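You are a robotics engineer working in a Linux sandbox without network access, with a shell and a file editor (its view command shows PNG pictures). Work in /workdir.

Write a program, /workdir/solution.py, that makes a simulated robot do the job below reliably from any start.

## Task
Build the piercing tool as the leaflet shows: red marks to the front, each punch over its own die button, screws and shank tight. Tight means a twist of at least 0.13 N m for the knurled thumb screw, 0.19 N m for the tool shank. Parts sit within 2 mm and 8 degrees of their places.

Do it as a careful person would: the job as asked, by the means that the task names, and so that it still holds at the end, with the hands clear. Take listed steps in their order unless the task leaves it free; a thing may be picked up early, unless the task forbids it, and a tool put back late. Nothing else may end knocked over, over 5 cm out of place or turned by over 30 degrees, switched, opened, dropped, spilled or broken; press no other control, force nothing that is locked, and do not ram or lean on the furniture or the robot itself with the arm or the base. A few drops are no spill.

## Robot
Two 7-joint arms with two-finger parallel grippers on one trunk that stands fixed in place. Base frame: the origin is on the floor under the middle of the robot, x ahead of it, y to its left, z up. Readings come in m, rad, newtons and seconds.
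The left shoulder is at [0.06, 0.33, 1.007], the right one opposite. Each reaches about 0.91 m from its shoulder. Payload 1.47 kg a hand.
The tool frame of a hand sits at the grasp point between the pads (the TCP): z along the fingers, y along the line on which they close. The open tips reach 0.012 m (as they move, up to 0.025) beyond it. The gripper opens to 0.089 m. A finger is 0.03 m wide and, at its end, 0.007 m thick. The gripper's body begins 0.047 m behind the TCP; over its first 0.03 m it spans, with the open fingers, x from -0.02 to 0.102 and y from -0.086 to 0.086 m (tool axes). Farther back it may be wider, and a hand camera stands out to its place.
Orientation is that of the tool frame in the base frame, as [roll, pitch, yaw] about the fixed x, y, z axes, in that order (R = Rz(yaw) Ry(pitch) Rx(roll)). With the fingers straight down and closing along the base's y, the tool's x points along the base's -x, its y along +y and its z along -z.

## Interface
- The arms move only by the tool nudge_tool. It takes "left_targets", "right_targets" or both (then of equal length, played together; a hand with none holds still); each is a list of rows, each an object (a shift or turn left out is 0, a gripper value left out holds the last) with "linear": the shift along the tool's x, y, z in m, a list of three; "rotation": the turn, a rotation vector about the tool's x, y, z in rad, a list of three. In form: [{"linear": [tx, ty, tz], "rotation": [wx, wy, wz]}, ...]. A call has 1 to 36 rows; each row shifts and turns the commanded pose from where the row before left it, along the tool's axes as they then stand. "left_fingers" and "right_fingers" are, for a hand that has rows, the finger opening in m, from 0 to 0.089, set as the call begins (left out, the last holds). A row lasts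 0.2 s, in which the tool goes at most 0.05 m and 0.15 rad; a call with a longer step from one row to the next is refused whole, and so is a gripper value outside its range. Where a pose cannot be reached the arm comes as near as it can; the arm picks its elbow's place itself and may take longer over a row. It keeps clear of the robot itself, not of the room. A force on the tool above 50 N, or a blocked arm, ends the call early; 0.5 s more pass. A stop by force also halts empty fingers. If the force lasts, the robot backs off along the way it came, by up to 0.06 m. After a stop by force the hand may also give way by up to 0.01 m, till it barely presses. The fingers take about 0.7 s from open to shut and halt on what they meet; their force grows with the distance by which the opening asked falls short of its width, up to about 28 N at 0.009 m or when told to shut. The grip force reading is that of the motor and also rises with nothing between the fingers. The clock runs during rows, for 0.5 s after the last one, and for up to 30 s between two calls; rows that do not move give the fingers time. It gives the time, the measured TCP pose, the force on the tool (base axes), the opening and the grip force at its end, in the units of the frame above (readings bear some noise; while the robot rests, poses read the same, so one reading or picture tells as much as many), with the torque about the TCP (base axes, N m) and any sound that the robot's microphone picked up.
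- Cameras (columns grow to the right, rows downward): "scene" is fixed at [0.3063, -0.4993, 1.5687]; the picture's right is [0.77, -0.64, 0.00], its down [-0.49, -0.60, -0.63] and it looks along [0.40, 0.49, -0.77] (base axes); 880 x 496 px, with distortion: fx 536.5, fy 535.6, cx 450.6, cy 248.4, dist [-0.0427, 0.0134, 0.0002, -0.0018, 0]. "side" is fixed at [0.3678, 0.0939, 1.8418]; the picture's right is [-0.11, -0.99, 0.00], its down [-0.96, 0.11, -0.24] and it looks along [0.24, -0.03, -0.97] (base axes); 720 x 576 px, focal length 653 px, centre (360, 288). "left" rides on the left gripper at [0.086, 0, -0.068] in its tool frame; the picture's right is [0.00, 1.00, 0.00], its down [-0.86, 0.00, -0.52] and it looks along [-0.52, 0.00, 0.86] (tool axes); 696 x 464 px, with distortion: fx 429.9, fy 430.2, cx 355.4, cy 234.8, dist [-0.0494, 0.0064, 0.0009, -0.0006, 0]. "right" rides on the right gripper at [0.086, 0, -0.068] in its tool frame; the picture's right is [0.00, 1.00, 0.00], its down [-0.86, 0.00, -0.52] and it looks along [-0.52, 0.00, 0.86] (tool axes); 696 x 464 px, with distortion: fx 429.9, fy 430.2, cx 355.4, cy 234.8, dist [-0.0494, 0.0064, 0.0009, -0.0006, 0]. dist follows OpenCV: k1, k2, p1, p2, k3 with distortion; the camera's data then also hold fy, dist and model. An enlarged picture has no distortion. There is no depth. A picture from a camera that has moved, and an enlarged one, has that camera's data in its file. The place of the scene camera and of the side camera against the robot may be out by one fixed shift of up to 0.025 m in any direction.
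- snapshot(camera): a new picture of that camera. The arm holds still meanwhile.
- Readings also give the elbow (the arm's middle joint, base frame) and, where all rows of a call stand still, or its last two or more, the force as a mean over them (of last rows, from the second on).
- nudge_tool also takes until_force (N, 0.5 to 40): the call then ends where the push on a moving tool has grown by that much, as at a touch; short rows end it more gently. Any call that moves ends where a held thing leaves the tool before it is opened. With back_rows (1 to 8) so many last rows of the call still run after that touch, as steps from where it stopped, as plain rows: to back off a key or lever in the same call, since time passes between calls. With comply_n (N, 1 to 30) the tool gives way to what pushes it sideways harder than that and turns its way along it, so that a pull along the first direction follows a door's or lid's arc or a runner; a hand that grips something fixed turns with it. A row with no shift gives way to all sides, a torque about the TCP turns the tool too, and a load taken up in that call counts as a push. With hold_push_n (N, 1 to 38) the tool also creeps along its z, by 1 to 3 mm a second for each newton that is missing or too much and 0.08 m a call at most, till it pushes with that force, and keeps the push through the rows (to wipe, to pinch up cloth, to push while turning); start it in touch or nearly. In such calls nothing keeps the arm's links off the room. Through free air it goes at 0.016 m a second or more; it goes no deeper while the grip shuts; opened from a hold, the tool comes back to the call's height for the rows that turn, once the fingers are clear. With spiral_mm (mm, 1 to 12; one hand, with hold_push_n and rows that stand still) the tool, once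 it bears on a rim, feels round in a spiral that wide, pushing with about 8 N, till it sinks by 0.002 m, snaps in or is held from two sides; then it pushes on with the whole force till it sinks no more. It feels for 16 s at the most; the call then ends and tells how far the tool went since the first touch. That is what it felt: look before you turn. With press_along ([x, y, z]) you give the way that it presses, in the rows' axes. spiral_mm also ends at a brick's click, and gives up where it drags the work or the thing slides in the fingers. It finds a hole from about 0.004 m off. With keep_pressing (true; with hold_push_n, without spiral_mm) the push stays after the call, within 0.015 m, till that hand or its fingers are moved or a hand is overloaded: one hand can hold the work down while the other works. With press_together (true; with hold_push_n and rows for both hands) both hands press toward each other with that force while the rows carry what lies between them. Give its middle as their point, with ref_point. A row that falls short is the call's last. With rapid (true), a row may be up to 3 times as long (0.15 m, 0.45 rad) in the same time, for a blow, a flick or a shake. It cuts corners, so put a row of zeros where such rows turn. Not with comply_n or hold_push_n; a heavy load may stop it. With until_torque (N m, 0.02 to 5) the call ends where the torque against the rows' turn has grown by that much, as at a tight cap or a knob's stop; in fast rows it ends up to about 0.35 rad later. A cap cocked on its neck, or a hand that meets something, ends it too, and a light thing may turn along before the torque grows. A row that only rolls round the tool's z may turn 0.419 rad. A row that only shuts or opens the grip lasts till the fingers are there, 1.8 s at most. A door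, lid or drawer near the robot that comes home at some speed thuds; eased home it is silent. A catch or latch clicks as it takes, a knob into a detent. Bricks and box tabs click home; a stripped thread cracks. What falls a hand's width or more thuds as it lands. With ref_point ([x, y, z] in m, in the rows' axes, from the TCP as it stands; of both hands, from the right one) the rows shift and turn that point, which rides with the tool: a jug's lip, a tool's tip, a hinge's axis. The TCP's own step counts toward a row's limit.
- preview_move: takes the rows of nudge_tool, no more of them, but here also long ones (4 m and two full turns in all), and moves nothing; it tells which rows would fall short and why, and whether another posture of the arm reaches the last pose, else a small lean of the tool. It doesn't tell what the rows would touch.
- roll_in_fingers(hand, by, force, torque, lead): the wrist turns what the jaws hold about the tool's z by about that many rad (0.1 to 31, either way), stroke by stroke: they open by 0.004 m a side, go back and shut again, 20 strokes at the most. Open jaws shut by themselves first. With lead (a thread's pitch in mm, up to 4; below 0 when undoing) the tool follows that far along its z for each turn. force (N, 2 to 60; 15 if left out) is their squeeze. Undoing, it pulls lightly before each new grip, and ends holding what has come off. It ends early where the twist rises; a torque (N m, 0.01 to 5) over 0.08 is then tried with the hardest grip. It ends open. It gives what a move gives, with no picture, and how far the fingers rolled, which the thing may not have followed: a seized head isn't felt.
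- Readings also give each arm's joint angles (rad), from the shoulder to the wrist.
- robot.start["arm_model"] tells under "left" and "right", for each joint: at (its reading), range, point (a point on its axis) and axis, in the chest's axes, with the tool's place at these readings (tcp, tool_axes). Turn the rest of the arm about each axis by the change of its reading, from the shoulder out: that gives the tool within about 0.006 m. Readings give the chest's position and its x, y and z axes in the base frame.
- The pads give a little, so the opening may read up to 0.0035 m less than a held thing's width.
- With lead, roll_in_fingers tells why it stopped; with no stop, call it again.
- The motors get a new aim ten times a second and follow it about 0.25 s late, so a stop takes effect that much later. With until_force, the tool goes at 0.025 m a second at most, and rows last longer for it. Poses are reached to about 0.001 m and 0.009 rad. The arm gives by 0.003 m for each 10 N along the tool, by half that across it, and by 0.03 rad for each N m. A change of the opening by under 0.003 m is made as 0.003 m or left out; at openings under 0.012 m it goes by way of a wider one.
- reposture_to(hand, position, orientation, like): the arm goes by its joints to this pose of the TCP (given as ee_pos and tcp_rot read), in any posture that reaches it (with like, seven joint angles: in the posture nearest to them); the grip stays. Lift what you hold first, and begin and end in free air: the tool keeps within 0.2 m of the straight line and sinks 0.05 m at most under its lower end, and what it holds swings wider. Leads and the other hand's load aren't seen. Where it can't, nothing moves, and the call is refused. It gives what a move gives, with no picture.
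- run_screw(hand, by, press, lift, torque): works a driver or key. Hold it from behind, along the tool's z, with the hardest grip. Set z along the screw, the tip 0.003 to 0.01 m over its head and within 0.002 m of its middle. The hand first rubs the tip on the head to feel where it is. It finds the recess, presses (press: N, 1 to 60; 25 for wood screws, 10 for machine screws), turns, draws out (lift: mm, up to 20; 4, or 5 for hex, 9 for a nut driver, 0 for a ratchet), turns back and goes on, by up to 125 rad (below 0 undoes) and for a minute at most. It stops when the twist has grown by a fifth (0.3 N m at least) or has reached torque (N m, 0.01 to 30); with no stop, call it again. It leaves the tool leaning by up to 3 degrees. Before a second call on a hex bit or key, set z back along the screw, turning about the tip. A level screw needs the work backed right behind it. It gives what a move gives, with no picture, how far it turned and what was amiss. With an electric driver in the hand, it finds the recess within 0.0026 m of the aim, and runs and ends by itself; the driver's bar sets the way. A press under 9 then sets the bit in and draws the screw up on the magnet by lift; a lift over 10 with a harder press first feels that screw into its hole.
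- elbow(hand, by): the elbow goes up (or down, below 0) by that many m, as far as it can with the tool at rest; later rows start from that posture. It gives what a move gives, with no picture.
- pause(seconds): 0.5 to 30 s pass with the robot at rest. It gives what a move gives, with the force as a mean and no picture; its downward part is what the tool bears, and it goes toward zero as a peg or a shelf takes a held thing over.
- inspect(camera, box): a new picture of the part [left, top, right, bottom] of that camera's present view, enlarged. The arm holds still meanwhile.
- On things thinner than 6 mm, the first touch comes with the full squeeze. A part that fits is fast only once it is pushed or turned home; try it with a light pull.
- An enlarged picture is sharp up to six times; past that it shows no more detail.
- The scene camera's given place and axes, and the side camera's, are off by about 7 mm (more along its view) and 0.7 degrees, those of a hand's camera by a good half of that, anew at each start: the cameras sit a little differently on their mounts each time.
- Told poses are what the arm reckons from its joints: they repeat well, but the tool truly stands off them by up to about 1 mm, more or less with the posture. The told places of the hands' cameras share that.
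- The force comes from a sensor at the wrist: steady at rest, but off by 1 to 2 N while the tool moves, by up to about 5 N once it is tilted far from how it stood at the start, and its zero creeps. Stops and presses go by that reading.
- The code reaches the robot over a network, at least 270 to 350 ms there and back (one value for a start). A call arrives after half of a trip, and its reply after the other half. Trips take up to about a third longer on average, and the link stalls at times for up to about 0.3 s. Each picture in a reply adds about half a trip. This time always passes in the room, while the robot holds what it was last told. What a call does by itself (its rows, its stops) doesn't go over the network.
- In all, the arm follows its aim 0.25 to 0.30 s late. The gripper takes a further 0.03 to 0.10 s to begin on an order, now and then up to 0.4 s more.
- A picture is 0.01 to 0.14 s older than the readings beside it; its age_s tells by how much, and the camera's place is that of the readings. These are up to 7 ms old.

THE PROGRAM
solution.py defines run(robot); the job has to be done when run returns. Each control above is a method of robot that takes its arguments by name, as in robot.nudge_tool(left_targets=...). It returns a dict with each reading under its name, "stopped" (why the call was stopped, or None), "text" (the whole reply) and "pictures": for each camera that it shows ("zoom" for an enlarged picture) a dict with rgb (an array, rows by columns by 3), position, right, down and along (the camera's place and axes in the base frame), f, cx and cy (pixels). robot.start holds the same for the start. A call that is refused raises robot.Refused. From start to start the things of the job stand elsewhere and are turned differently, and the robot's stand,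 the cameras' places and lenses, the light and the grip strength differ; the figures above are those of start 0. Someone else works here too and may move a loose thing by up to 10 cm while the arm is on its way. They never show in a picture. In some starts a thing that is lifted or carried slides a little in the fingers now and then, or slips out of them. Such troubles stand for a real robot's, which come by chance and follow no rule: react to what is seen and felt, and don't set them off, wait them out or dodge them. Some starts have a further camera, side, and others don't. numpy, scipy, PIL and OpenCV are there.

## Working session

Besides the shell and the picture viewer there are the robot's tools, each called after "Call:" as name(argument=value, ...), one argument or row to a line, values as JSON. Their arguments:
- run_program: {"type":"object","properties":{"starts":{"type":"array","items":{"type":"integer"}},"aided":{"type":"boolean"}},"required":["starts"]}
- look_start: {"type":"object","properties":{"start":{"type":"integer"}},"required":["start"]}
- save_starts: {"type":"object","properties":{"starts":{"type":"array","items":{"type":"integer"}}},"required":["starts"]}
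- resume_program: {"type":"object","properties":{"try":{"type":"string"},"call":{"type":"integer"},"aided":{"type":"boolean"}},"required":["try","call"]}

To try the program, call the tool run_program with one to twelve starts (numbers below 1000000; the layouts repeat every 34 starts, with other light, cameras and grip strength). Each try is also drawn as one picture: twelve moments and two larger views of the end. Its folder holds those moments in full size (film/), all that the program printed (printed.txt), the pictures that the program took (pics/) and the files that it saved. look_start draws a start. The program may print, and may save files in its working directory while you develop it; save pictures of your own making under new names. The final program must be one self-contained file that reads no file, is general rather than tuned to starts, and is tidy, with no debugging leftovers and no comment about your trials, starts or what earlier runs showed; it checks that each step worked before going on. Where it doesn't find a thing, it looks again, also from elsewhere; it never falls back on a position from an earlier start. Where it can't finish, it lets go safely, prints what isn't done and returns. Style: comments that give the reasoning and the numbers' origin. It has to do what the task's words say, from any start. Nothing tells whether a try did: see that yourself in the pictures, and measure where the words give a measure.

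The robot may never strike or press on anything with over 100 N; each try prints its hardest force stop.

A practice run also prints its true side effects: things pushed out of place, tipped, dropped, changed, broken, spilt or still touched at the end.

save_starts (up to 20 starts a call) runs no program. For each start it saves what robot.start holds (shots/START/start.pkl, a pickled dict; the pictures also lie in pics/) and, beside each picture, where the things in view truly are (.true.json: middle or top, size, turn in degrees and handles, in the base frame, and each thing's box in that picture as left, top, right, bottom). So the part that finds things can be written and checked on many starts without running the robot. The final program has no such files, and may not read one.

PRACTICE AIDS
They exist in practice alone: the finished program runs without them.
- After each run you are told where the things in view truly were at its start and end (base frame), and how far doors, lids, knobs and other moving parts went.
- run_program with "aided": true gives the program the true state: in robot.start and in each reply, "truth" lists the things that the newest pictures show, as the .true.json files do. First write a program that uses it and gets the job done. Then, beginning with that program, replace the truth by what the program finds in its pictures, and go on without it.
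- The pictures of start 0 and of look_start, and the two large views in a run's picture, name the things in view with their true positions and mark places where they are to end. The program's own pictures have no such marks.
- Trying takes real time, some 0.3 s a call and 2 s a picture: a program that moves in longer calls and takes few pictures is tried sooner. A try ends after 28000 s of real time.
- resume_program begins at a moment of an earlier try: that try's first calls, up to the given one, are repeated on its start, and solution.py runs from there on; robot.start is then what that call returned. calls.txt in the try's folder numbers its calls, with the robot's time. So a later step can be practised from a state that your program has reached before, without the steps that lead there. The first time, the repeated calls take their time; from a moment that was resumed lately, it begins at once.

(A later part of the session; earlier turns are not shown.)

```bash
cd /workdir && cat src/c_vision.py src/d_arm.py
```

```text
# ---------------------------------------------------------------- vision
# How far a first guess may be off, along (m) and about (rad) the thing's own axes.
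FREE = (0.03, 0.03, 0.03, 0.5, 0.5, 0.5)
LEVEL = (0.03, 0.03, 0.03, 1e-4, 1e-4, 0.5)
# Widths of the search for edges (mm), round by round, from a rough and from a good guess.
SEARCH = (3, 3, 2, 2, 1.4, 1, 0.7, 0.5, 0.35, 0.3, 0.3)
REFINE = (1, 0.7, 0.5, 0.35, 0.25, 0.2, 0.2)


class View:
    """One picture with the camera that took it."""

    def __init__(self, picture, tool, mount, gap):
        self.tool, self.mount, self.gap = tool, mount, gap
        self.fingers = [solid.moved(tool) for solid in finger_solids(gap)]
        self.focal = np.array([picture['f'], picture.get('fy', picture['f'])])
        self.centre = np.array([picture['cx'], picture['cy']]) - 0.5
        self.lens = picture.get('dist', [0] * 5)
        self.rgb = picture['rgb'].astype(np.float32)
        # Edges are judged on a log scale, so that shade and exposure matter little;
        # the offset keeps the grain of dark areas down.
        self.tone = np.log(cv2.GaussianBlur(self.rgb, (0, 0), 0.8) + 25)

    @property
    def camera(self):
        return self.tool @ self.mount

    def project(self, points):
        local = carry(inverse(self.camera), points)
        x, y = np.moveaxis(local[..., :2] / np.maximum(local[..., 2:], 1e-3), -1, 0)
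        k1, k2, p1, p2, k3 = self.lens
        r2 = np.minimum(x * x + y * y, 2)
        scale = 1 + r2 * (k1 + r2 * (k2 + r2 * k3))
        bent = np.stack([x * scale + 2 * p1 * x * y + p2 * (r2 + 2 * x * x),
                         y * scale + 2 * p2 * x * y + p1 * (r2 + 2 * y * y)], -1)
        return bent * self.focal + self.centre

    def sees(self, points, hidden_by=()):
        """Which points lie in the picture with nothing known in front of them."""
        pixels, eye = self.project(points), self.camera[:3, 3]
        seen = ((pixels > 3) & (pixels < np.array(self.rgb.shape[1::-1]) - 4)).all(-1)
        for solid in hidden_by:
            seen &= ~solid.hides(eye, points, -0.2 * MM)
        return seen

    def colours(self, points):
        return sample(self.rgb, self.project(points)[None])[0]


def sample(image, pixels):
    pixels = pixels.astype(np.float32)
    return cv2.remap(image, pixels[..., 0], pixels[..., 1], cv2.INTER_LINEAR,
                     borderMode=cv2.BORDER_REPLICATE)


def measure_edges(view, shape, frame, blur, hidden_by=()):
    """Look to either side of each visible edge point for the picture's edge.

    Returns the points, the directions across the line of sight in which they were
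    searched, the distances to the edges found (m), how plain these are (0 to 1) and
    the loops that the points belong to.
    """
    eye = view.camera[:3, 3]
    points, tangents, loops = shape.edges(carry(inverse(frame), eye))
    points, tangents = carry(frame, points), tangents @ frame[:3, :3].T
    seen = view.sees(points, [s.moved(frame) for s in shape.solids] + list(hidden_by))
    points, tangents = points[seen], tangents[seen]
    across = unit(np.cross(tangents, points - eye))
    if not len(points):
        return points, across, np.zeros(0), np.zeros(0), loops[seen]
    pixel = np.median(np.linalg.norm(points - eye, axis=1)) / view.focal[0]
    blur = max(blur, pixel)
    step = max(0.7 * pixel, blur / 6)
    offsets = np.arange(-np.ceil(3 * blur / step), np.ceil(3 * blur / step) + 1) * step
    borders = np.r_[offsets - step / 2, offsets[-1] + step / 2]
    lines = points[:, None] + borders[:, None] * across[:, None]
    tones = sum(sample(view.tone, view.project(lines + along * tangents[:, None]))
                for along in np.array([-1, 0, 1]) * max(1.5 * pixel, 0.3 * MM)) / 3
    # Change of tone over about the width of a sharp edge.
    change = np.linalg.norm(np.diff(tones, axis=1), axis=2) * max(1, 2.5 * pixel / step)
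    # Peaks count, and a faint edge nearly as much as a strong one beside it.
    crest = (change / (ndimage.maximum_filter1d(change, 5, axis=1) + 1e-9)) ** 4
    plain = crest * change ** 2 / (change ** 2 + 0.15 ** 2)
    votes = plain * np.exp(-0.5 * (offsets / blur) ** 2)
    found = (votes ** 2 @ offsets) / ((votes ** 2).sum(1) + 1e-12)
    return points, across, found, votes.max(1), loops[seen]


# support: the share of the edges that were found. spread: the covariance of the pose in its own axes.
Fit = namedtuple('Fit', 'frame support spread')


def fit(views, shape, frame, blurs, doubt=FREE, hidden_by=()):
    """Move a shape till its edges lie on those of the pictures.

    blurs: the widths of the search (mm), round by round. doubt: how far off the first
    guess may be along and about its own axes, or the covariance of that.
    """
    spread = np.diag(np.square(doubt)) if np.ndim(doubt) == 1 else doubt
    result, prior, state = Fit(frame, 0.0, spread), np.linalg.inv(spread), np.zeros(6)
    for blur in np.asarray(blurs) * MM:
        measured = [measure_edges(view, shape, frame, blur, view.fingers + list(hidden_by)) for view in views]
        points, across, found, plain, _ = map(np.concatenate, zip(*measured))
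        if len(found) < 12:
            break
        rows = np.hstack([across @ frame[:3, :3], np.cross(points - frame[:3, 3], across) @ frame[:3, :3]])
        change = np.zeros(6)
        for _ in range(4):
            # Neighbouring points share their errors, so each counts as if it were 2 blurs off.
            weight = plain / (1 + ((found - rows @ change) / (0.5 * blur)) ** 2) / (2 * blur) ** 2
            spread = np.linalg.inv((rows.T * weight) @ rows + prior)
            change = spread @ ((rows.T * weight) @ found - prior @ state)
        state += change
        frame = changed(frame, change)
        result = Fit(frame, plain.mean(), spread)
    return result


def calibrate(views, base):
    """Find where the camera of these views sits on its tool, in place, and return the base's pose.

    Each view shows the level base from another side, and the open pads at their known
    place. Told poses are off by up to 1 mm and bevels blur the base's size, hence its
    distance, so every sighting is allowed that much for itself.
    """
    mount, sightings = views[0].mount, []
    for view in views:
        bare = copy(view)
        bare.fingers = []
        for shape, guess in ((BASE, base), (PADS, view.tool @ PADS_ON_TOOL)):
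            found = fit([view if shape is BASE else bare], shape, guess, SEARCH, (0.01,) * 3 + (0.02,) * 3)
            sight = np.r_[carry(inverse(found.frame), view.camera[:3, 3]), 0, 0, 0] * 0.008
            slack = np.diag(np.square([0.5 * MM] * 3 + [DEG, DEG, 0.1 * DEG if shape is BASE else DEG]))
            if found.support > 0.3:
                weigh = np.linalg.cholesky(np.linalg.inv(found.spread + slack + np.outer(sight, sight))).T
                sightings.append((view.tool, inverse(view.camera) @ found.frame, shape is BASE, weigh))

    def poses(state):
        return changed(mount, state[:6]), changed(base, np.insert(state[6:], 3, [0, 0]))

    def misses(state):
        camera, place = poses(state)
        return np.concatenate([state[:6] / np.repeat([5 * MM, DEG], 3)] + [
            weigh @ difference(tool @ camera @ seen, place if is_base else tool @ PADS_ON_TOOL)
            for tool, seen, is_base, weigh in sightings])
    mount[:], base = poses(least_squares(misses, np.zeros(10), loss='soft_l1', x_scale=MM).x)
    return base


def likeness(views, shape, frame, hidden_by=(), blur=0.6 * MM):
    """How well the pictures bear out a shape at a pose, from 0 to 1.

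    Every loop counts alike, since the plates differ only in some of their holes. The
    face must have its colour, and a marked plate must show red at its mark.
    """
    edges, tints = [], {shape.hue: [], RED: []}
    for view in views:
        screens = view.fingers + list(hidden_by)
        edges.append(measure_edges(view, shape, frame, blur, screens)[3:])
        for hue, points in ((shape.hue, shape.face), (RED, shape.mark)):
            if hue is not None and points is not None:
                points = carry(frame, points)
                tints[hue] += list(hues(view.colours(points))[view.sees(points, screens), hue])
    plain, loops = map(np.concatenate, zip(*edges))
    if len(plain) < 0.3 * (~shape.under).sum():
        return 0.0
    numbers, counts = np.unique(loops, return_counts=True)
    score = np.average([plain[loops == number].mean() for number in numbers], weights=np.minimum(counts, 16))
    return score * np.prod([min(1, 0.5 + np.mean(tint)) for tint in tints.values() if tint])


def hues(rgb):
    """How RED, how WARM (brass, brown board) and how GREY colours are; the green table is none of them."""
    red, green, blue = np.moveaxis(np.log(rgb + 10), -1, 0)
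    warm = np.clip((red - blue - 0.3) / 0.2, 0, 1)
    return np.stack([np.clip((red - green - 1.2 * np.abs(green - blue) - 0.2) / 0.3, 0, 1), warm,
                     np.clip((0.18 - green + (red + blue) / 2) / 0.1, 0, 1) * (1 - warm)], -1)


class Plan:
    """Pictures redrawn as one map of the level plane at some height, each spot from its steepest view."""
    CELL = 2 * MM

    def __init__(self, views, height, low=(0.42, -0.56), high=(1.08, 0.64)):
        counts = 2 * np.rint(np.subtract(high, low) / self.CELL).astype(int)
        x, y = np.meshgrid(*[start + np.arange(count) * self.CELL / 2 for start, count in zip(low, counts)])
        fine = np.stack([x, y, 0 * x + height], -1)
        self.points = (fine[::2, ::2] + fine[1::2, 1::2]) / 2
        self.layers = np.zeros(self.points.shape[:2] + (5,), np.float32)
        self.rgb = np.zeros(self.points.shape, np.float32)
        steepest = np.zeros(self.points.shape[:2])
        for view in views:
            # Edges are taken at twice the map's grain, with their direction as a doubled angle.
            pixels = view.project(fine)
            tone = sample(view.tone, pixels)
            slope = cv2.Sobel(tone, -1, 1, 0) / 4 + 1j * cv2.Sobel(tone, -1, 0, 1) / 4
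            edge = (slope ** 2).sum(2)
            edge = edge / (np.abs(edge) + 0.15 ** 2)
            layers = cv2.resize(np.dstack([edge.real, edge.imag, sample(view.rgb, pixels)]).astype(np.float32),
                                None, fx=0.5, fy=0.5, interpolation=cv2.INTER_AREA)
            steep = unit(view.camera[:3, 3] - self.points)[..., 2]
            better = steep > steepest
            better[better] = view.sees(self.points[better])
            better[better] = view.sees(self.points[better], view.fingers)
            steepest[better], self.rgb[better] = steep[better], layers[better, 2:]
            self.layers[better] = np.hstack([layers[better, :2], hues(layers[better, 2:])])
        self.seen = steepest > 0
        self.layers[..., 2 + RED] = cv2.dilate(self.layers[..., 2 + RED], np.ones((3, 3)))
        self.layers = cv2.GaussianBlur(self.layers, (0, 0), 0.7)

    def matches(self, shape, yaws, count=5):
        """The likeliest level poses of a shape whose first loop lies in this plane."""
        points, tangents = shape.points[~shape.under], shape.tangents[~shape.under]
        half = int(np.linalg.norm(points[:, :2], axis=1).max() / self.CELL) + 3
        size = [fft.next_fast_len(length + 2 * half, True) for length in self.seen.shape]
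        spectrum = fft.rfft2(np.moveaxis(self.layers, 2, 0), size)
        found = []
        for yaw in yaws:
            spin = np.exp(1j * yaw)
            edge = -(tangents[:, :2] @ [1, 1j] * spin) ** 2
            marks = [(0, points, edge.real), (1, points, edge.imag), (2 + shape.hue, shape.face, 0.3)]
            scores = 0
            for layer, where, weight in marks + [(2 + RED, shape.mark, 0.15)] * (shape.mark is not None):
                cells = -where[:, :2] @ [1, 1j] * spin / self.CELL
                pattern = np.zeros(size, np.float32)
                np.add.at(pattern, (np.rint(cells.imag).astype(int), np.rint(cells.real).astype(int)),
                          weight / len(where))
                scores = scores + spectrum[layer] * fft.rfft2(pattern)
            scores = fft.irfft2(scores, size)[:self.seen.shape[0], :self.seen.shape[1]].copy()
            for _ in range(3):
                _, score, _, cell = cv2.minMaxLoc(scores)
                cv2.circle(scores, cell, 8, -1, -1)
                found.append((score, self.points[cell[1], cell[0]], yaw))
        best = []
        for _, place, yaw in sorted(found, key=lambda match: -match[0]):
            frame = pose(place - points[0, 2] * EZ, turn(yaw * EZ))
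            if all(np.any(apart(frame, other) > (10 * MM, 20 * DEG)) for other in best):
                best.append(frame)
            if len(best) == count:
                break
        return best


# ---------------------------------------------------------------- the arms
# From robot.start["arm_model"]: stretched, the wrist is 0.649 m from the shoulder;
# it sits 0.247 m behind the TCP and 0.076 m beside the tool's axis.
STRETCH, WRIST_BACK, WRIST_ASIDE = 0.649, 0.2468, 0.076
# The elbow joint reads 0.40 rad when the arm is straight.
STRETCHED_ELBOW = 0.5
# A row at full pace, within the limits of 0.05 m and 0.15 rad even on a slope.
STEP, SWING = 36 * MM, 0.13
# The arm makes a small step as 1 mm or 0.009 rad or not at all, so it ends up to two
# thirds of that off its aim.
DEAD_BAND = np.repeat([0.65 * MM, 0.006], 3)


def eased(rows):
    """Shares of a way, row by row; a gentle start and end keep what is held from sliding."""
    speeds = np.ones(int(np.ceil(rows - 1e-6)))
    if rows > 1:
        speeds = np.r_[0.35, 0.7, speeds[2:], 0.7, 0.35]
    return np.cumsum(speeds) / max(speeds.sum(), 1)


def split_spin(axes):
    """Tool axes as a turn about the vertical and the lean that is left over."""
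    way = np.cross(-EZ, axes[:, 2])
    lean = unit(way) * np.arctan2(np.linalg.norm(way), -axes[2, 2])
    spin = yaw_of(turn(-lean) @ axes)
    return spin, turn(-spin * EZ) @ lean


class Arm:
    """One arm with its gripper and hand camera."""

    def __init__(self, robot, name):
        self.robot, self.name = robot, name
        start = robot.start
        model, chest = start['arm_model'][name], pose(start['chest position'], np.transpose(start['chest axes']))
        self.pivots, self.pivot_axes = carry(chest, model['point']), model['axis'] @ chest[:3, :3].T
        self.model_tool = chest @ pose(model['tcp'], np.transpose(model['tool_axes']))
        self.model_joints, self.ranges = np.array(model['at']), np.transpose(model['range'])
        self.shoulder = self.pivots[0]
        self.side = np.sign(self.shoulder[1])
        self.read(start)
        self.aim, self.parked = self.tool, False
        self.park = pose([0.42, 0.38 * self.side, 1.04], leaning(0., 15 * DEG))
        picture = start['pictures'][name]
        self.size = np.array(picture['rgb'].shape[1::-1])
        self.told_mount = inverse(self.tool) @ self.told_camera(picture)
        self.mount, self.lacks = self.told_mount.copy(), []
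        self.wide_view = View(picture, self.tool, self.mount, self.gap)

    def read(self, reply):
        def value(key):
            return np.array(reply[f'{self.name}_{key}'])
        self.tool = pose(value('ee_pos'), Rotation.from_euler('xyz', value('tcp_rot')).as_matrix())
        self.force, self.torque = value('wrist_force'), value('ft_torque')
        self.gap, self.joints = float(value('finger_gap')), value('joint angles')
        self.stopped = reply['stopped']

    # ---- looking

    @staticmethod
    def told_camera(picture):
        axes = np.stack([picture['right'], picture['down'], picture['along']], 1)
        return pose(picture['position'], Rotation.from_matrix(axes).as_matrix())

    def look(self, points=None, margin=8 * MM):
        """A picture, enlarged to these points if any are given."""
        frame = None
        if points is not None:
            self.wide_view.tool = self.tool
            pixels = self.wide_view.project(points)
            near = np.linalg.norm(points - self.wide_view.camera[:3, 3], axis=1).min()
            half = np.ptp(pixels, axis=0) / 2 + margin / near * self.wide_view.focal
            share = max((2 * half / self.size).max(), 1 / 6)
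            if share < 0.9:
                half = share * self.size / 2
                middle = np.clip((pixels.min(0) + pixels.max(0)) / 2, half, self.size - half)
                frame = [int(v) for v in np.r_[middle - half, middle + half]]
        reply = self.robot.inspect(camera=self.name, box=frame) if frame else self.robot.snapshot(camera=self.name)
        picture = reply['pictures']['zoom' if frame else self.name]
        # The camera's told place is steadier than the reading of the tool, and newer.
        tool = self.told_camera(picture) @ inverse(self.told_mount)
        self.lacks.append(difference(tool, self.tool))
        self.tool = tool
        return View(picture, tool, self.mount, self.gap)

    def trim(self, views):
        """Make the tool poses that come with pictures agree with the readings, in these views too."""
        lack = np.median(self.lacks, axis=0)
        self.told_mount = inverse(changed(pose(), lack)) @ self.told_mount
        for view in views:
            view.tool = changed(view.tool, lack)

    def viewpoint(self, target, distance, swing=0.0, lean=31 * DEG):
        """The tool pose that aims the camera at target; with a lean of 31 degrees it looks straight down."""
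        axes = leaning(self.bearing(target) + swing, lean)
        return pose(target - axes @ (self.mount[:3, 3] + distance * self.mount[:3, 2]), axes)

    # ---- reach

    def bearing(self, place):
        way = np.asarray(place) - self.shoulder
        return np.arctan2(way[..., 1], way[..., 0])

    def spare_reach(self, tools):
        """How much farther the wrist could go than these tool poses need."""
        way = tools[..., :3, 3] - WRIST_BACK * tools[..., :3, 2] - self.shoulder
        along = (way * tools[..., :3, 2]).sum(-1)
        across = np.sqrt((way * way).sum(-1) - along ** 2)
        return STRETCH - np.hypot(along, across - WRIST_ASIDE)

    def twist(self, tools):
        """About what the last joint reads at these poses; it ends at 175 degrees."""
        z = tools[..., :3, 2]
        way = tools[..., :3, 3] - WRIST_BACK * z - self.shoulder
        return np.arctan2(-(way * tools[..., :3, 1]).sum(-1), (way * tools[..., :3, 0]).sum(-1))

    def kinematics(self, joints):
        """The tool's pose at these joint angles, and how it moves with each of them."""
        turns = turn(self.pivot_axes * (joints - self.model_joints)[:, None])
        links = pose(self.pivots - (turns @ self.pivots[..., None])[..., 0], turns)
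        for number in range(1, 7):
            links[number] = links[number - 1] @ links[number]
        tool = links[6] @ self.model_tool
        axes = (links[:, :3, :3] @ self.pivot_axes[..., None])[..., 0]
        pivots = (links[:, :3, :3] @ self.pivots[..., None])[..., 0] + links[:, :3, 3]
        return tool, np.hstack([np.cross(axes, tool[:3, 3] - pivots), axes]).T

    def rehearse(self, poses):
        """The joint angles after these poses and the worst lag behind them; None if out of reach.

        The arm follows a path with the least motion of its joints, and so does this.
        """
        joints, lag = self.joints, 0
        for goal in list(poses) + [poses[-1]] * 2:
            for share in (0.3, 0.5, 1, 1):
                tool, jacobian = self.kinematics(joints)
                miss = np.r_[goal[:3, 3] - tool[:3, 3], turn_vector(goal[:3, :3] @ tool[:3, :3].T)]
                joints = joints + share * jacobian.T @ np.linalg.solve(jacobian @ jacobian.T + 1e-3 * np.eye(6), miss)
            lag = max(lag, np.abs(miss).max())
            if lag > 0.05 or joints[3] < STRETCHED_ELBOW or np.any(
                    (joints < self.ranges[0] + 0.05) | (joints > self.ranges[1] - 0.05)):
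                return None
        return (joints, lag) if np.abs(miss).max() < 2 * MM else None

    # ---- moving

    def between(self, start, goal, sway=0.0):
        """The way to goal as a function of its share, and the rows that it takes at full pace.

        The tool turns the way round that keeps off the last joint's end, and midway it
        is tipped sideways by sway.
        """
        (spin0, lean0), (spin1, lean1) = split_spin(start[:3, :3]), split_spin(goal[:3, :3])
        bearing0, bearing1 = self.bearing(start[:3, 3]), self.bearing(goal[:3, 3])
        spin = wrap(spin1 - bearing1) - wrap(spin0 - bearing0) + bearing1 - bearing0
        way, outward = goal[:3, 3] - start[:3, 3], turn(EZ * (bearing0 + bearing1) / 2)[:, 0]

        def poses(shares):
            shares = shares[:, None]
            axes = turn((spin0 + shares * spin) * EZ) @ turn(lean0 + shares * (lean1 - lean0))
            return pose(start[:3, 3] + shares * way,
                        turn(sway * np.sin(np.pi * shares) * outward) @ axes @ leaning(0., 0.))
        axes = poses(np.linspace(0, 1, 11))[:, :3, :3]
        turning = 10 * np.linalg.norm(turn_vector(axes[1:] @ np.swapaxes(axes[:-1], 1, 2)), axis=1).max()
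        return poses, max(np.linalg.norm(way) / STEP, turning / SWING)

    def path(self, start, goal, pace=1.0):
        poses, rows = self.between(start, goal)
        return list(poses(eased(rows / pace)))

    def path_over(self, goal, relief, points, sway):
        """Up, across and down to goal, no higher than these points of the tool need to clear the relief."""
        poses, rows = self.between(self.aim, goal, sway)
        shares = np.r_[0, eased(rows)]
        close = np.interp(np.arange(3 * len(shares) - 2) / 3, np.arange(len(shares)), shares)
        checked, path = poses(close), poses(shares)
        least = checked[:, 2, 3] + relief.rise(checked, points, 12) + 12 * MM
        heights = np.maximum(path[:, 2, 3], ndimage.maximum_filter1d(least, 5, mode='nearest')[::3])
        # No dips, and no slope that a row cannot take.
        heights = np.minimum(np.maximum.accumulate(heights), np.maximum.accumulate(heights[::-1])[::-1])
        count = np.arange(len(heights))
        path[:, 2, 3] = (heights - 0.8 * STEP * np.abs(count - count[:, None])).max(1)
        return self.path(self.aim, path[0]) + list(path[1:]) + self.path(path[-1], goal)

    def route(self, goal, relief, points):
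        """A path over the relief that leaves the arm in a plain posture, or None.

        At a lean of about 45 degrees the hand is in line with the forearm. Passing close
        by that spins the wrist, which then lags or ends up flipped, at a cost in reach;
        a sway on the way keeps clear of it or picks the side to pass on.
        """
        best, least = None, np.inf
        for sway in np.array([0, -8, 8, -16, 16, -24, 24, -34, 34]) * DEG:
            path = self.path_over(goal, relief, points, sway) + [goal]
            joints, lag = self.rehearse(path) or (np.zeros(7), np.inf)
            cost = 0.2 * (joints[2] ** 2 + joints[4] ** 2) + 150 * lag + abs(sway)
            if cost < least:
                best, least = path, cost
            if least < 0.6:
                break
        return best

    def follow(self, poses, fingers=None, **options):
        """Run through these poses. Returns why the move ended early, if it did."""
        if fingers is not None:
            options[self.name + '_fingers'] = float(np.clip(fingers, 0, OPEN))
        for first in range(0, len(poses), 36):
            rows = []
            for goal in poses[first:first + 36]:
                step = inverse(self.aim) @ goal
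                rows.append({'linear': step[:3, 3].tolist(),
                             'rotation': turn_vector(step[:3, :3]).tolist()})
                self.aim = goal
            self.read(self.robot.nudge_tool(**{self.name + '_targets': rows}, **options))
            # Rows are relative, so the aim is only a belief, which each reading improves.
            lack = 0.6 * difference(self.tool, self.aim) * (not self.stopped)
            self.aim = changed(self.tool, np.clip(lack, -DEAD_BAND, DEAD_BAND))
            if self.stopped:
                break
        return self.stopped

    def move(self, goal, pace=1.0, **options):
        return self.follow(self.path(self.aim, goal, pace) or [goal], **options)

    def lift(self, height, **options):
        return self.move(shifted(self.aim, EZ * height), **options)

    def settle(self, goal, points, within, is_free):
        """Bring these points of the tool over their places at goal, more closely than the dead band.

        Where in the band a longer move ends is a matter of chance, so the tool steps
        aside, where it is free to, and comes back till the readings are right.
        """
        self.follow(self.path(self.aim, goal) + [goal])
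        for attempt in range(12):
            miss = np.abs(carry(self.tool, points) - carry(goal, points))
            if np.hypot(*miss[:, :2].T).max() < within * (1 + attempt / 6) and miss[:, 2].mean() < 1.5 * MM:
                break
            aside = shifted(goal, turn(2.4 * attempt * EZ) @ [7 * MM, 0, 5 * MM])
            self.follow([aside if is_free(aside) else goal, goal, goal])

    def set_fingers(self, gap):
        return self.follow([self.aim], fingers=gap)

    def straighten(self, goal):
        """Go to goal by the joints, into the plain posture with the elbow up."""
        bearing = -self.side * self.bearing(goal[:3, 3])
        self.read(self.robot.reposture_to(
            hand=self.name, position=goal[:3, 3].tolist(),
            orientation=Rotation.from_matrix(goal[:3, :3]).as_euler('xyz').tolist(),
            like=[float(bearing), 0.3, 0, 1.8, 0, 0.7, 0]))
        self.aim = goal
```

```bash
cd /workdir && cat src/e_grips.py src/f_scene.py
```

```text
# ---------------------------------------------------------------- grips
AZIMUTHS = np.arange(0, 360, 10) * DEG


class Grips:
    """Ways to hold a part: tool poses in its frame, by azimuth (rows) and kind (columns).

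    The base stands at the very end of an upright hand's reach, so the hand leans about
    the line on which the fingers close; a corner of the pads is then their lowest point.
    Each family gives the width held, the height of the part's top, the azimuths that
    suit it, the leans, the depths of that corner below the top and the offsets along x
    (all in mm and degrees).
    """

    def __init__(self, *families):
        tools, self.widths, costs = [], [], []
        for width, top, suits, leans, depths, offsets in families:
            for lean, depth, offset in product(np.multiply(leans, DEG), depths, offsets):
                # The place on the pad's tip edge that has the middle of the contact over it.
                inward = np.clip(depth / (3 * abs(np.sin(lean)) + 1e-6), 4, 15)
                edge = np.array([np.copysign(15 - inward, -lean) * MM, 0, tip_reach(width * MM)])
                axes = leaning(AZIMUTHS, lean)
                place = np.array([offset, 0, top - depth + inward * abs(np.sin(lean))]) * MM
                tools.append(pose(place - axes @ edge, axes))
                self.widths.append(width * MM)
                # Deep, upright grips near the middle hold best.
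                cost = 0.4 * (lean / (30 * DEG)) ** 2 + 3 * (1 - depth / max(depths)) + (offset / 15) ** 2
                costs.append(np.where(suits(AZIMUTHS / DEG), cost, np.inf))
        self.tools, self.costs = np.stack(tools, 1), np.stack(costs, 1)
        self.widths = np.array(self.widths)


def any_way(azimuth):
    return np.ones(len(azimuth), bool)


def across(azimuth):
    """With the pads on a plate's long sides."""
    return np.abs(wrap(azimuth, 180)) < 1


def off_the_flat(azimuth):
    """With both pads on a button's round side, or one flat on its flat."""
    return across(azimuth) | (np.abs(wrap(azimuth, 180)) > 45)


LEANS = range(0, 55, 5)
PLATE_LEANS = range(-20, 50, 5)


def plate_grips(width, height, depths):
    return width, height, across, PLATE_LEANS, depths, range(-24, 25, 6)


# ---------------------------------------------------------------- the job's parts

class Thing:
    """Something on the table; frame is None till it has been found."""

    def __init__(self, name, shape):
        self.name, self.shape, self.frame = name, shape, None

    @property
    def solids(self):
        return [] if self.frame is None else [solid.moved(self.frame) for solid in self.shape.solids]


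class Part(Thing):
    """A part of the tool.

    seat: its place on the base. guide: the name of the thing that it is lined up with.
    entry: how far above the seat it first meets something. drop: how far above the
    seat it may be let go, to slide home. turns: in how many ways round it fits.
    """

    def __init__(self, name, shape, grips, seat, guide, entry, drop, turns=1, twist=None):
        super().__init__(name, shape)
        self.grips, self.seat, self.guide, self.turns, self.twist = grips, at_mm(*seat), guide, turns, twist
        self.entry, self.drop = entry * MM, drop * MM
        self.seated = False
        # The points that must be over their places when it goes in: its axis, or a plate's ends.
        length = np.ptp(shape.hull[:, 0])
        self.leading = np.outer([-0.4, 0.4], EX) * length * (length > 0.1)


def leaflet_steps():
    """The parts in the order of the leaflet's steps 2 to 12."""
    round_ = len(AZIMUTHS)
    sides = ('left', 'right')
    dowel = Grips((8, 47, any_way, LEANS, (22, 16), [0]))
    button = Grips((17, 13, off_the_flat, LEANS, (7, 5.5), [0]))
    screw = Grips((20, 50, any_way, LEANS, (17, 13, 9), [0]))
    spring = Grips((26, 56, any_way, LEANS, (32, 24), [0]))
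    punch = Grips((16, 52, any_way, LEANS, (12, 9, 6.5), [0]))
    holder = Grips(plate_grips(46, 12, (13, 10)), (10, 34, any_way, LEANS, (20, 16), [0]))
    return [
        *[Part(f'{side} dowel pin', DOWEL, dowel, (*at, -12), 'base', 12, 2, round_)
          for side, at in zip(sides, DOWEL_HOLES)],
        Part('packing plate', PACKING, Grips(plate_grips(56, 6, (10, 7.5, 5))), (0, 0, 0), 'base', 35, 6),
        Part('die plate', DIE, Grips(plate_grips(56, 13, (14, 11.5, 9))), (0, 0, 6), 'base', 29, 3),
        *[Part(f'{kind} die button', BUTTONS[kind], button, (x, 0, 6), 'die plate', 13, 9)
          for kind, x in STATIONS.items()],
        Part('stripper plate', STRIPPER, Grips(plate_grips(56, 12, (11, 8.5))), (0, 0, 19), 'base', 16, 2),
        *[Part(f'{side} thumb screw', SCREW, screw, (*at, 0), 'stripper plate', 31, 0, round_, twist=0.13)
          for side, at in zip(sides, SCREW_HOLES)],
        *[Part(f'{side} die spring', SPRING, spring, (x, 0, 0), 'base', PILLAR_HEIGHT, 45, round_)
          for side, x in zip(sides, PILLARS)],
        Part('punch holder', HOLDER, holder, (0, 0, 56), 'base', 42, 3),
        *[Part(f'{kind} punch', PUNCHES[kind], punch, (x, 0, 23), 'punch holder', 45, 16)
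          for kind, x in STATIONS.items()],
        Part('backing plate', BACKING, Grips(plate_grips(36, 8, (12, 9, 7))), (0, 0, 75), 'punch holder', 23, 2, 2),
        Part('tool shank', SHANK, Grips((25, 42, any_way, LEANS, (30, 22), [0])), (0, 0, 90), 'punch holder', 0, 0,
             round_, twist=0.19)]


# ---------------------------------------------------------------- choosing a grip
# The fingers pass a part with this much room on each side.
ROOM = 4 * MM
# The cost of a hand that clears its surroundings sideways by no more than so many mm.
TIGHTNESS = {7: 0, 4: 0.5, 2: 2, 1: 6}
Choice = namedtuple('Choice', 'cost arm grip width goal drop')


def strain(arm, tools, rise):
    """The cost of tool poses, and of those that much above them, for an arm's reach and last joint."""
    spare = np.minimum(arm.spare_reach(tools), arm.spare_reach(shifted(tools, EZ * rise)))
    twist = np.abs(arm.twist(tools))
    cost = (np.maximum(35 * MM - spare, 0) / (14 * MM)) ** 2 + (twist / (100 * DEG)) ** 4
    return np.where((spare > 4 * MM) & (twist < 150 * DEG), cost, np.inf)


def crowding(relief, tools, widths, chosen, allowed=0.0):
    """The cost of the chosen tool poses for want of room, and how far they must stay above their places."""
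    cost, rises = np.full(chosen.shape, np.inf), np.zeros(chosen.shape)
    for width in np.unique(widths):
        points = hand_points(width, width + 2 * ROOM)
        left = chosen & (widths == width)
        for clearance, tightness in TIGHTNESS.items():
            rise = np.zeros(chosen.shape)
            rise[left] = np.maximum(relief.rise(tools[left], points, clearance) + 0.9 * MM, 0)
            total = np.where(left & (rise <= allowed), tightness + rise / (6 * MM), np.inf)
            rises, cost = np.where(total < cost, rise, rises), np.minimum(total, cost)
            left &= cost > tightness
    return cost, rises


def choose_grip(arms, part, goal, relief, turns, entry, drop):
    """The best way to take a part from where it is to goal in one grip, or None."""
    grips, best = part.grips, None
    take, put = part.frame @ grips.tools, goal @ grips.tools
    # Turning a part that fits several ways round is stepping through the azimuths.
    steps = np.arange(0, len(AZIMUTHS), len(AZIMUTHS) // turns)
    for arm in arms:
        taking = grips.costs + strain(arm, take, 40 * MM)
        putting = np.where(np.isfinite(grips.costs), strain(arm, put, entry + 15 * MM), np.inf)
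        taking += crowding(relief, take, grips.widths, np.isfinite(taking))[0]
        wanted = np.any([np.roll(np.isfinite(taking), step, 0) for step in steps], 0)
        cost, rises = crowding(relief, put, grips.widths, wanted & np.isfinite(putting), drop)
        for step in steps:
            total = taking + np.roll(putting + cost, -step, 0) + 0.5 * (step > 0)
            row, column = np.unravel_index(total.argmin(), total.shape)
            if total.min() < (best.cost if best else np.inf):
                best = Choice(total.min(), arm, grips.tools[row, column], grips.widths[column],
                              goal @ at_mm(yaw=AZIMUTHS[step]), rises[(row + step) % len(AZIMUTHS), column])
    return best


# ---------------------------------------------------------------- the scene

class Scene:
    """What is known of the table and of the things on it."""

    def __init__(self):
        self.parts = leaflet_steps()
        fixtures = [Thing(*named) for named in (('base', BASE), ('tray', TRAY), ('rack', RACK),
                                                ('stand', STAND), ('leaflet', LEAFLET))]
        self.things = {thing.name: thing for thing in fixtures + self.parts}
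        self.base = self.things['base']
        # Till the base has told the table's height, the usual one of a bench serves.
        self.table = 0.74

    def solids(self, *without):
        return [solid for thing in self.things.values() if thing not in without for solid in thing.solids]

    def relief(self, *without):
        if self.things['tray'].frame is None:
            # Nothing near the base stands taller than its pillars.
            return Relief([], self.table + (BASE_HEIGHT + PILLAR_HEIGHT) * MM)
        return Relief(self.solids(*without), self.table)

    def seat_of(self, part):
        """Where a part belongs, going by the thing that it is lined up with."""
        guide = self.things[part.guide]
        return guide.frame @ (part.seat if guide is self.base else inverse(guide.seat) @ part.seat)

    def candidates(self, views, plans, shape, doubt, hidden_by=(), count=3, guesses=()):
        """Poses of a shape that the pictures bear out, the best first, each with its likeness."""
        yaws = np.arange(-180, 0 if shape.mark is None else 180, 4) * DEG
        guesses = [*guesses] + [frame for plan in plans for frame in plan.matches(shape, yaws, count)]
        frames = [fit(views, shape, frame, SEARCH, doubt, hidden_by).frame for frame in guesses]
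        return sorted(((likeness(views, shape, frame, hidden_by), frame) for frame in frames),
                      key=lambda match: -match[0])

    def find_base(self, views):
        for lift in (0, -0.03, 0.03):
            plan = Plan(views, self.table + BASE_HEIGHT * MM + lift)
            score, frame = self.candidates(views, [plan], BASE, LEVEL)[0]
            if score > 0.5:
                self.base.frame = frame
                return True
        return False

    def find_plates(self, views, plates):
        """Give each plate the place that suits it best, and no place to two of them."""
        # Their tops are about 13 mm above the table, or 27 mm on the rails.
        plans = [Plan(views, self.table + height * MM) for height in (13, 27)]
        matches = [(score, frame, plate) for plate in plates for score, frame in
                   self.candidates(views, plans, plate.shape, (0.01,) * 3 + (0.3, 0.15, 0.1))]
        for plate in plates:
            plate.frame = None
        for score, frame, plate in sorted(matches, key=lambda match: -match[0]):
            taken = any(apart(frame, part.frame)[0] < 30 * MM for part in self.parts if part.frame is not None)
            if plate.frame is None and score > 0.35 and not taken:
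                plate.frame = frame

    def find_tray(self, views):
        """Find the tray, and with it the small parts that still wait on it."""
        tray = self.things['tray']
        plan = Plan(views, self.table + TRAY_HEIGHT * MM)
        score, frame = self.candidates(views, [plan], TRAY, (0.01, 0.01, 0.001, 1e-4, 1e-4, 0.1))[0]
        if score < 0.5:
            return

        def springs_show(way):
            tops = carry(way, np.array([np.add(place, (10, 0, 54)) * MM for name, place in TRAY_PLACES.items()
                                        if 'spring' in name]))
            return sum((hues(view.colours(tops))[:, WARM] * view.sees(tops)).sum() for view in views)
        # Its outline is the same both ways round; the yellow springs tell the rear.
        tray.frame = max((frame, frame @ at_mm(yaw=np.pi)), key=springs_show)
        for name, place in TRAY_PLACES.items():
            if not self.things[name].seated:
                self.things[name].frame = tray.frame @ at_mm(*place)

    def find_fixtures(self, views):
        """Find the things that the hands only have to keep clear of."""
        plates = [solid for part in self.parts for solid in part.solids]
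        plan, on_table = Plan(views, self.table + 4 * MM), (0.01, 0.01, 0.001, 1e-4, 1e-4, 0.1)
        # Plates may hide most of the rack; the packing plate waits on its front end.
        packing = self.things['packing plate'].frame
        guesses = [] if packing is None else [on_floor(packing, self.table) @ at_mm(y=128)]
        self.things['rack'].frame = self.candidates(views, [plan], RACK, on_table, plates, 8, guesses)[0][1]
        backing = self.things['backing plate'].frame
        if backing is not None:
            under = on_floor(backing, self.table)
            self.things['stand'].frame = fit(views, STAND, under, SEARCH, np.divide(on_table, 3), plates).frame
        feet = plan.matches(LEAFLET, np.arange(-130, -50, 1.5) * DEG)
        self.things['leaflet'].frame = next((foot for foot in feet if foot[0, 3] > self.base.frame[0, 3]), None)
```

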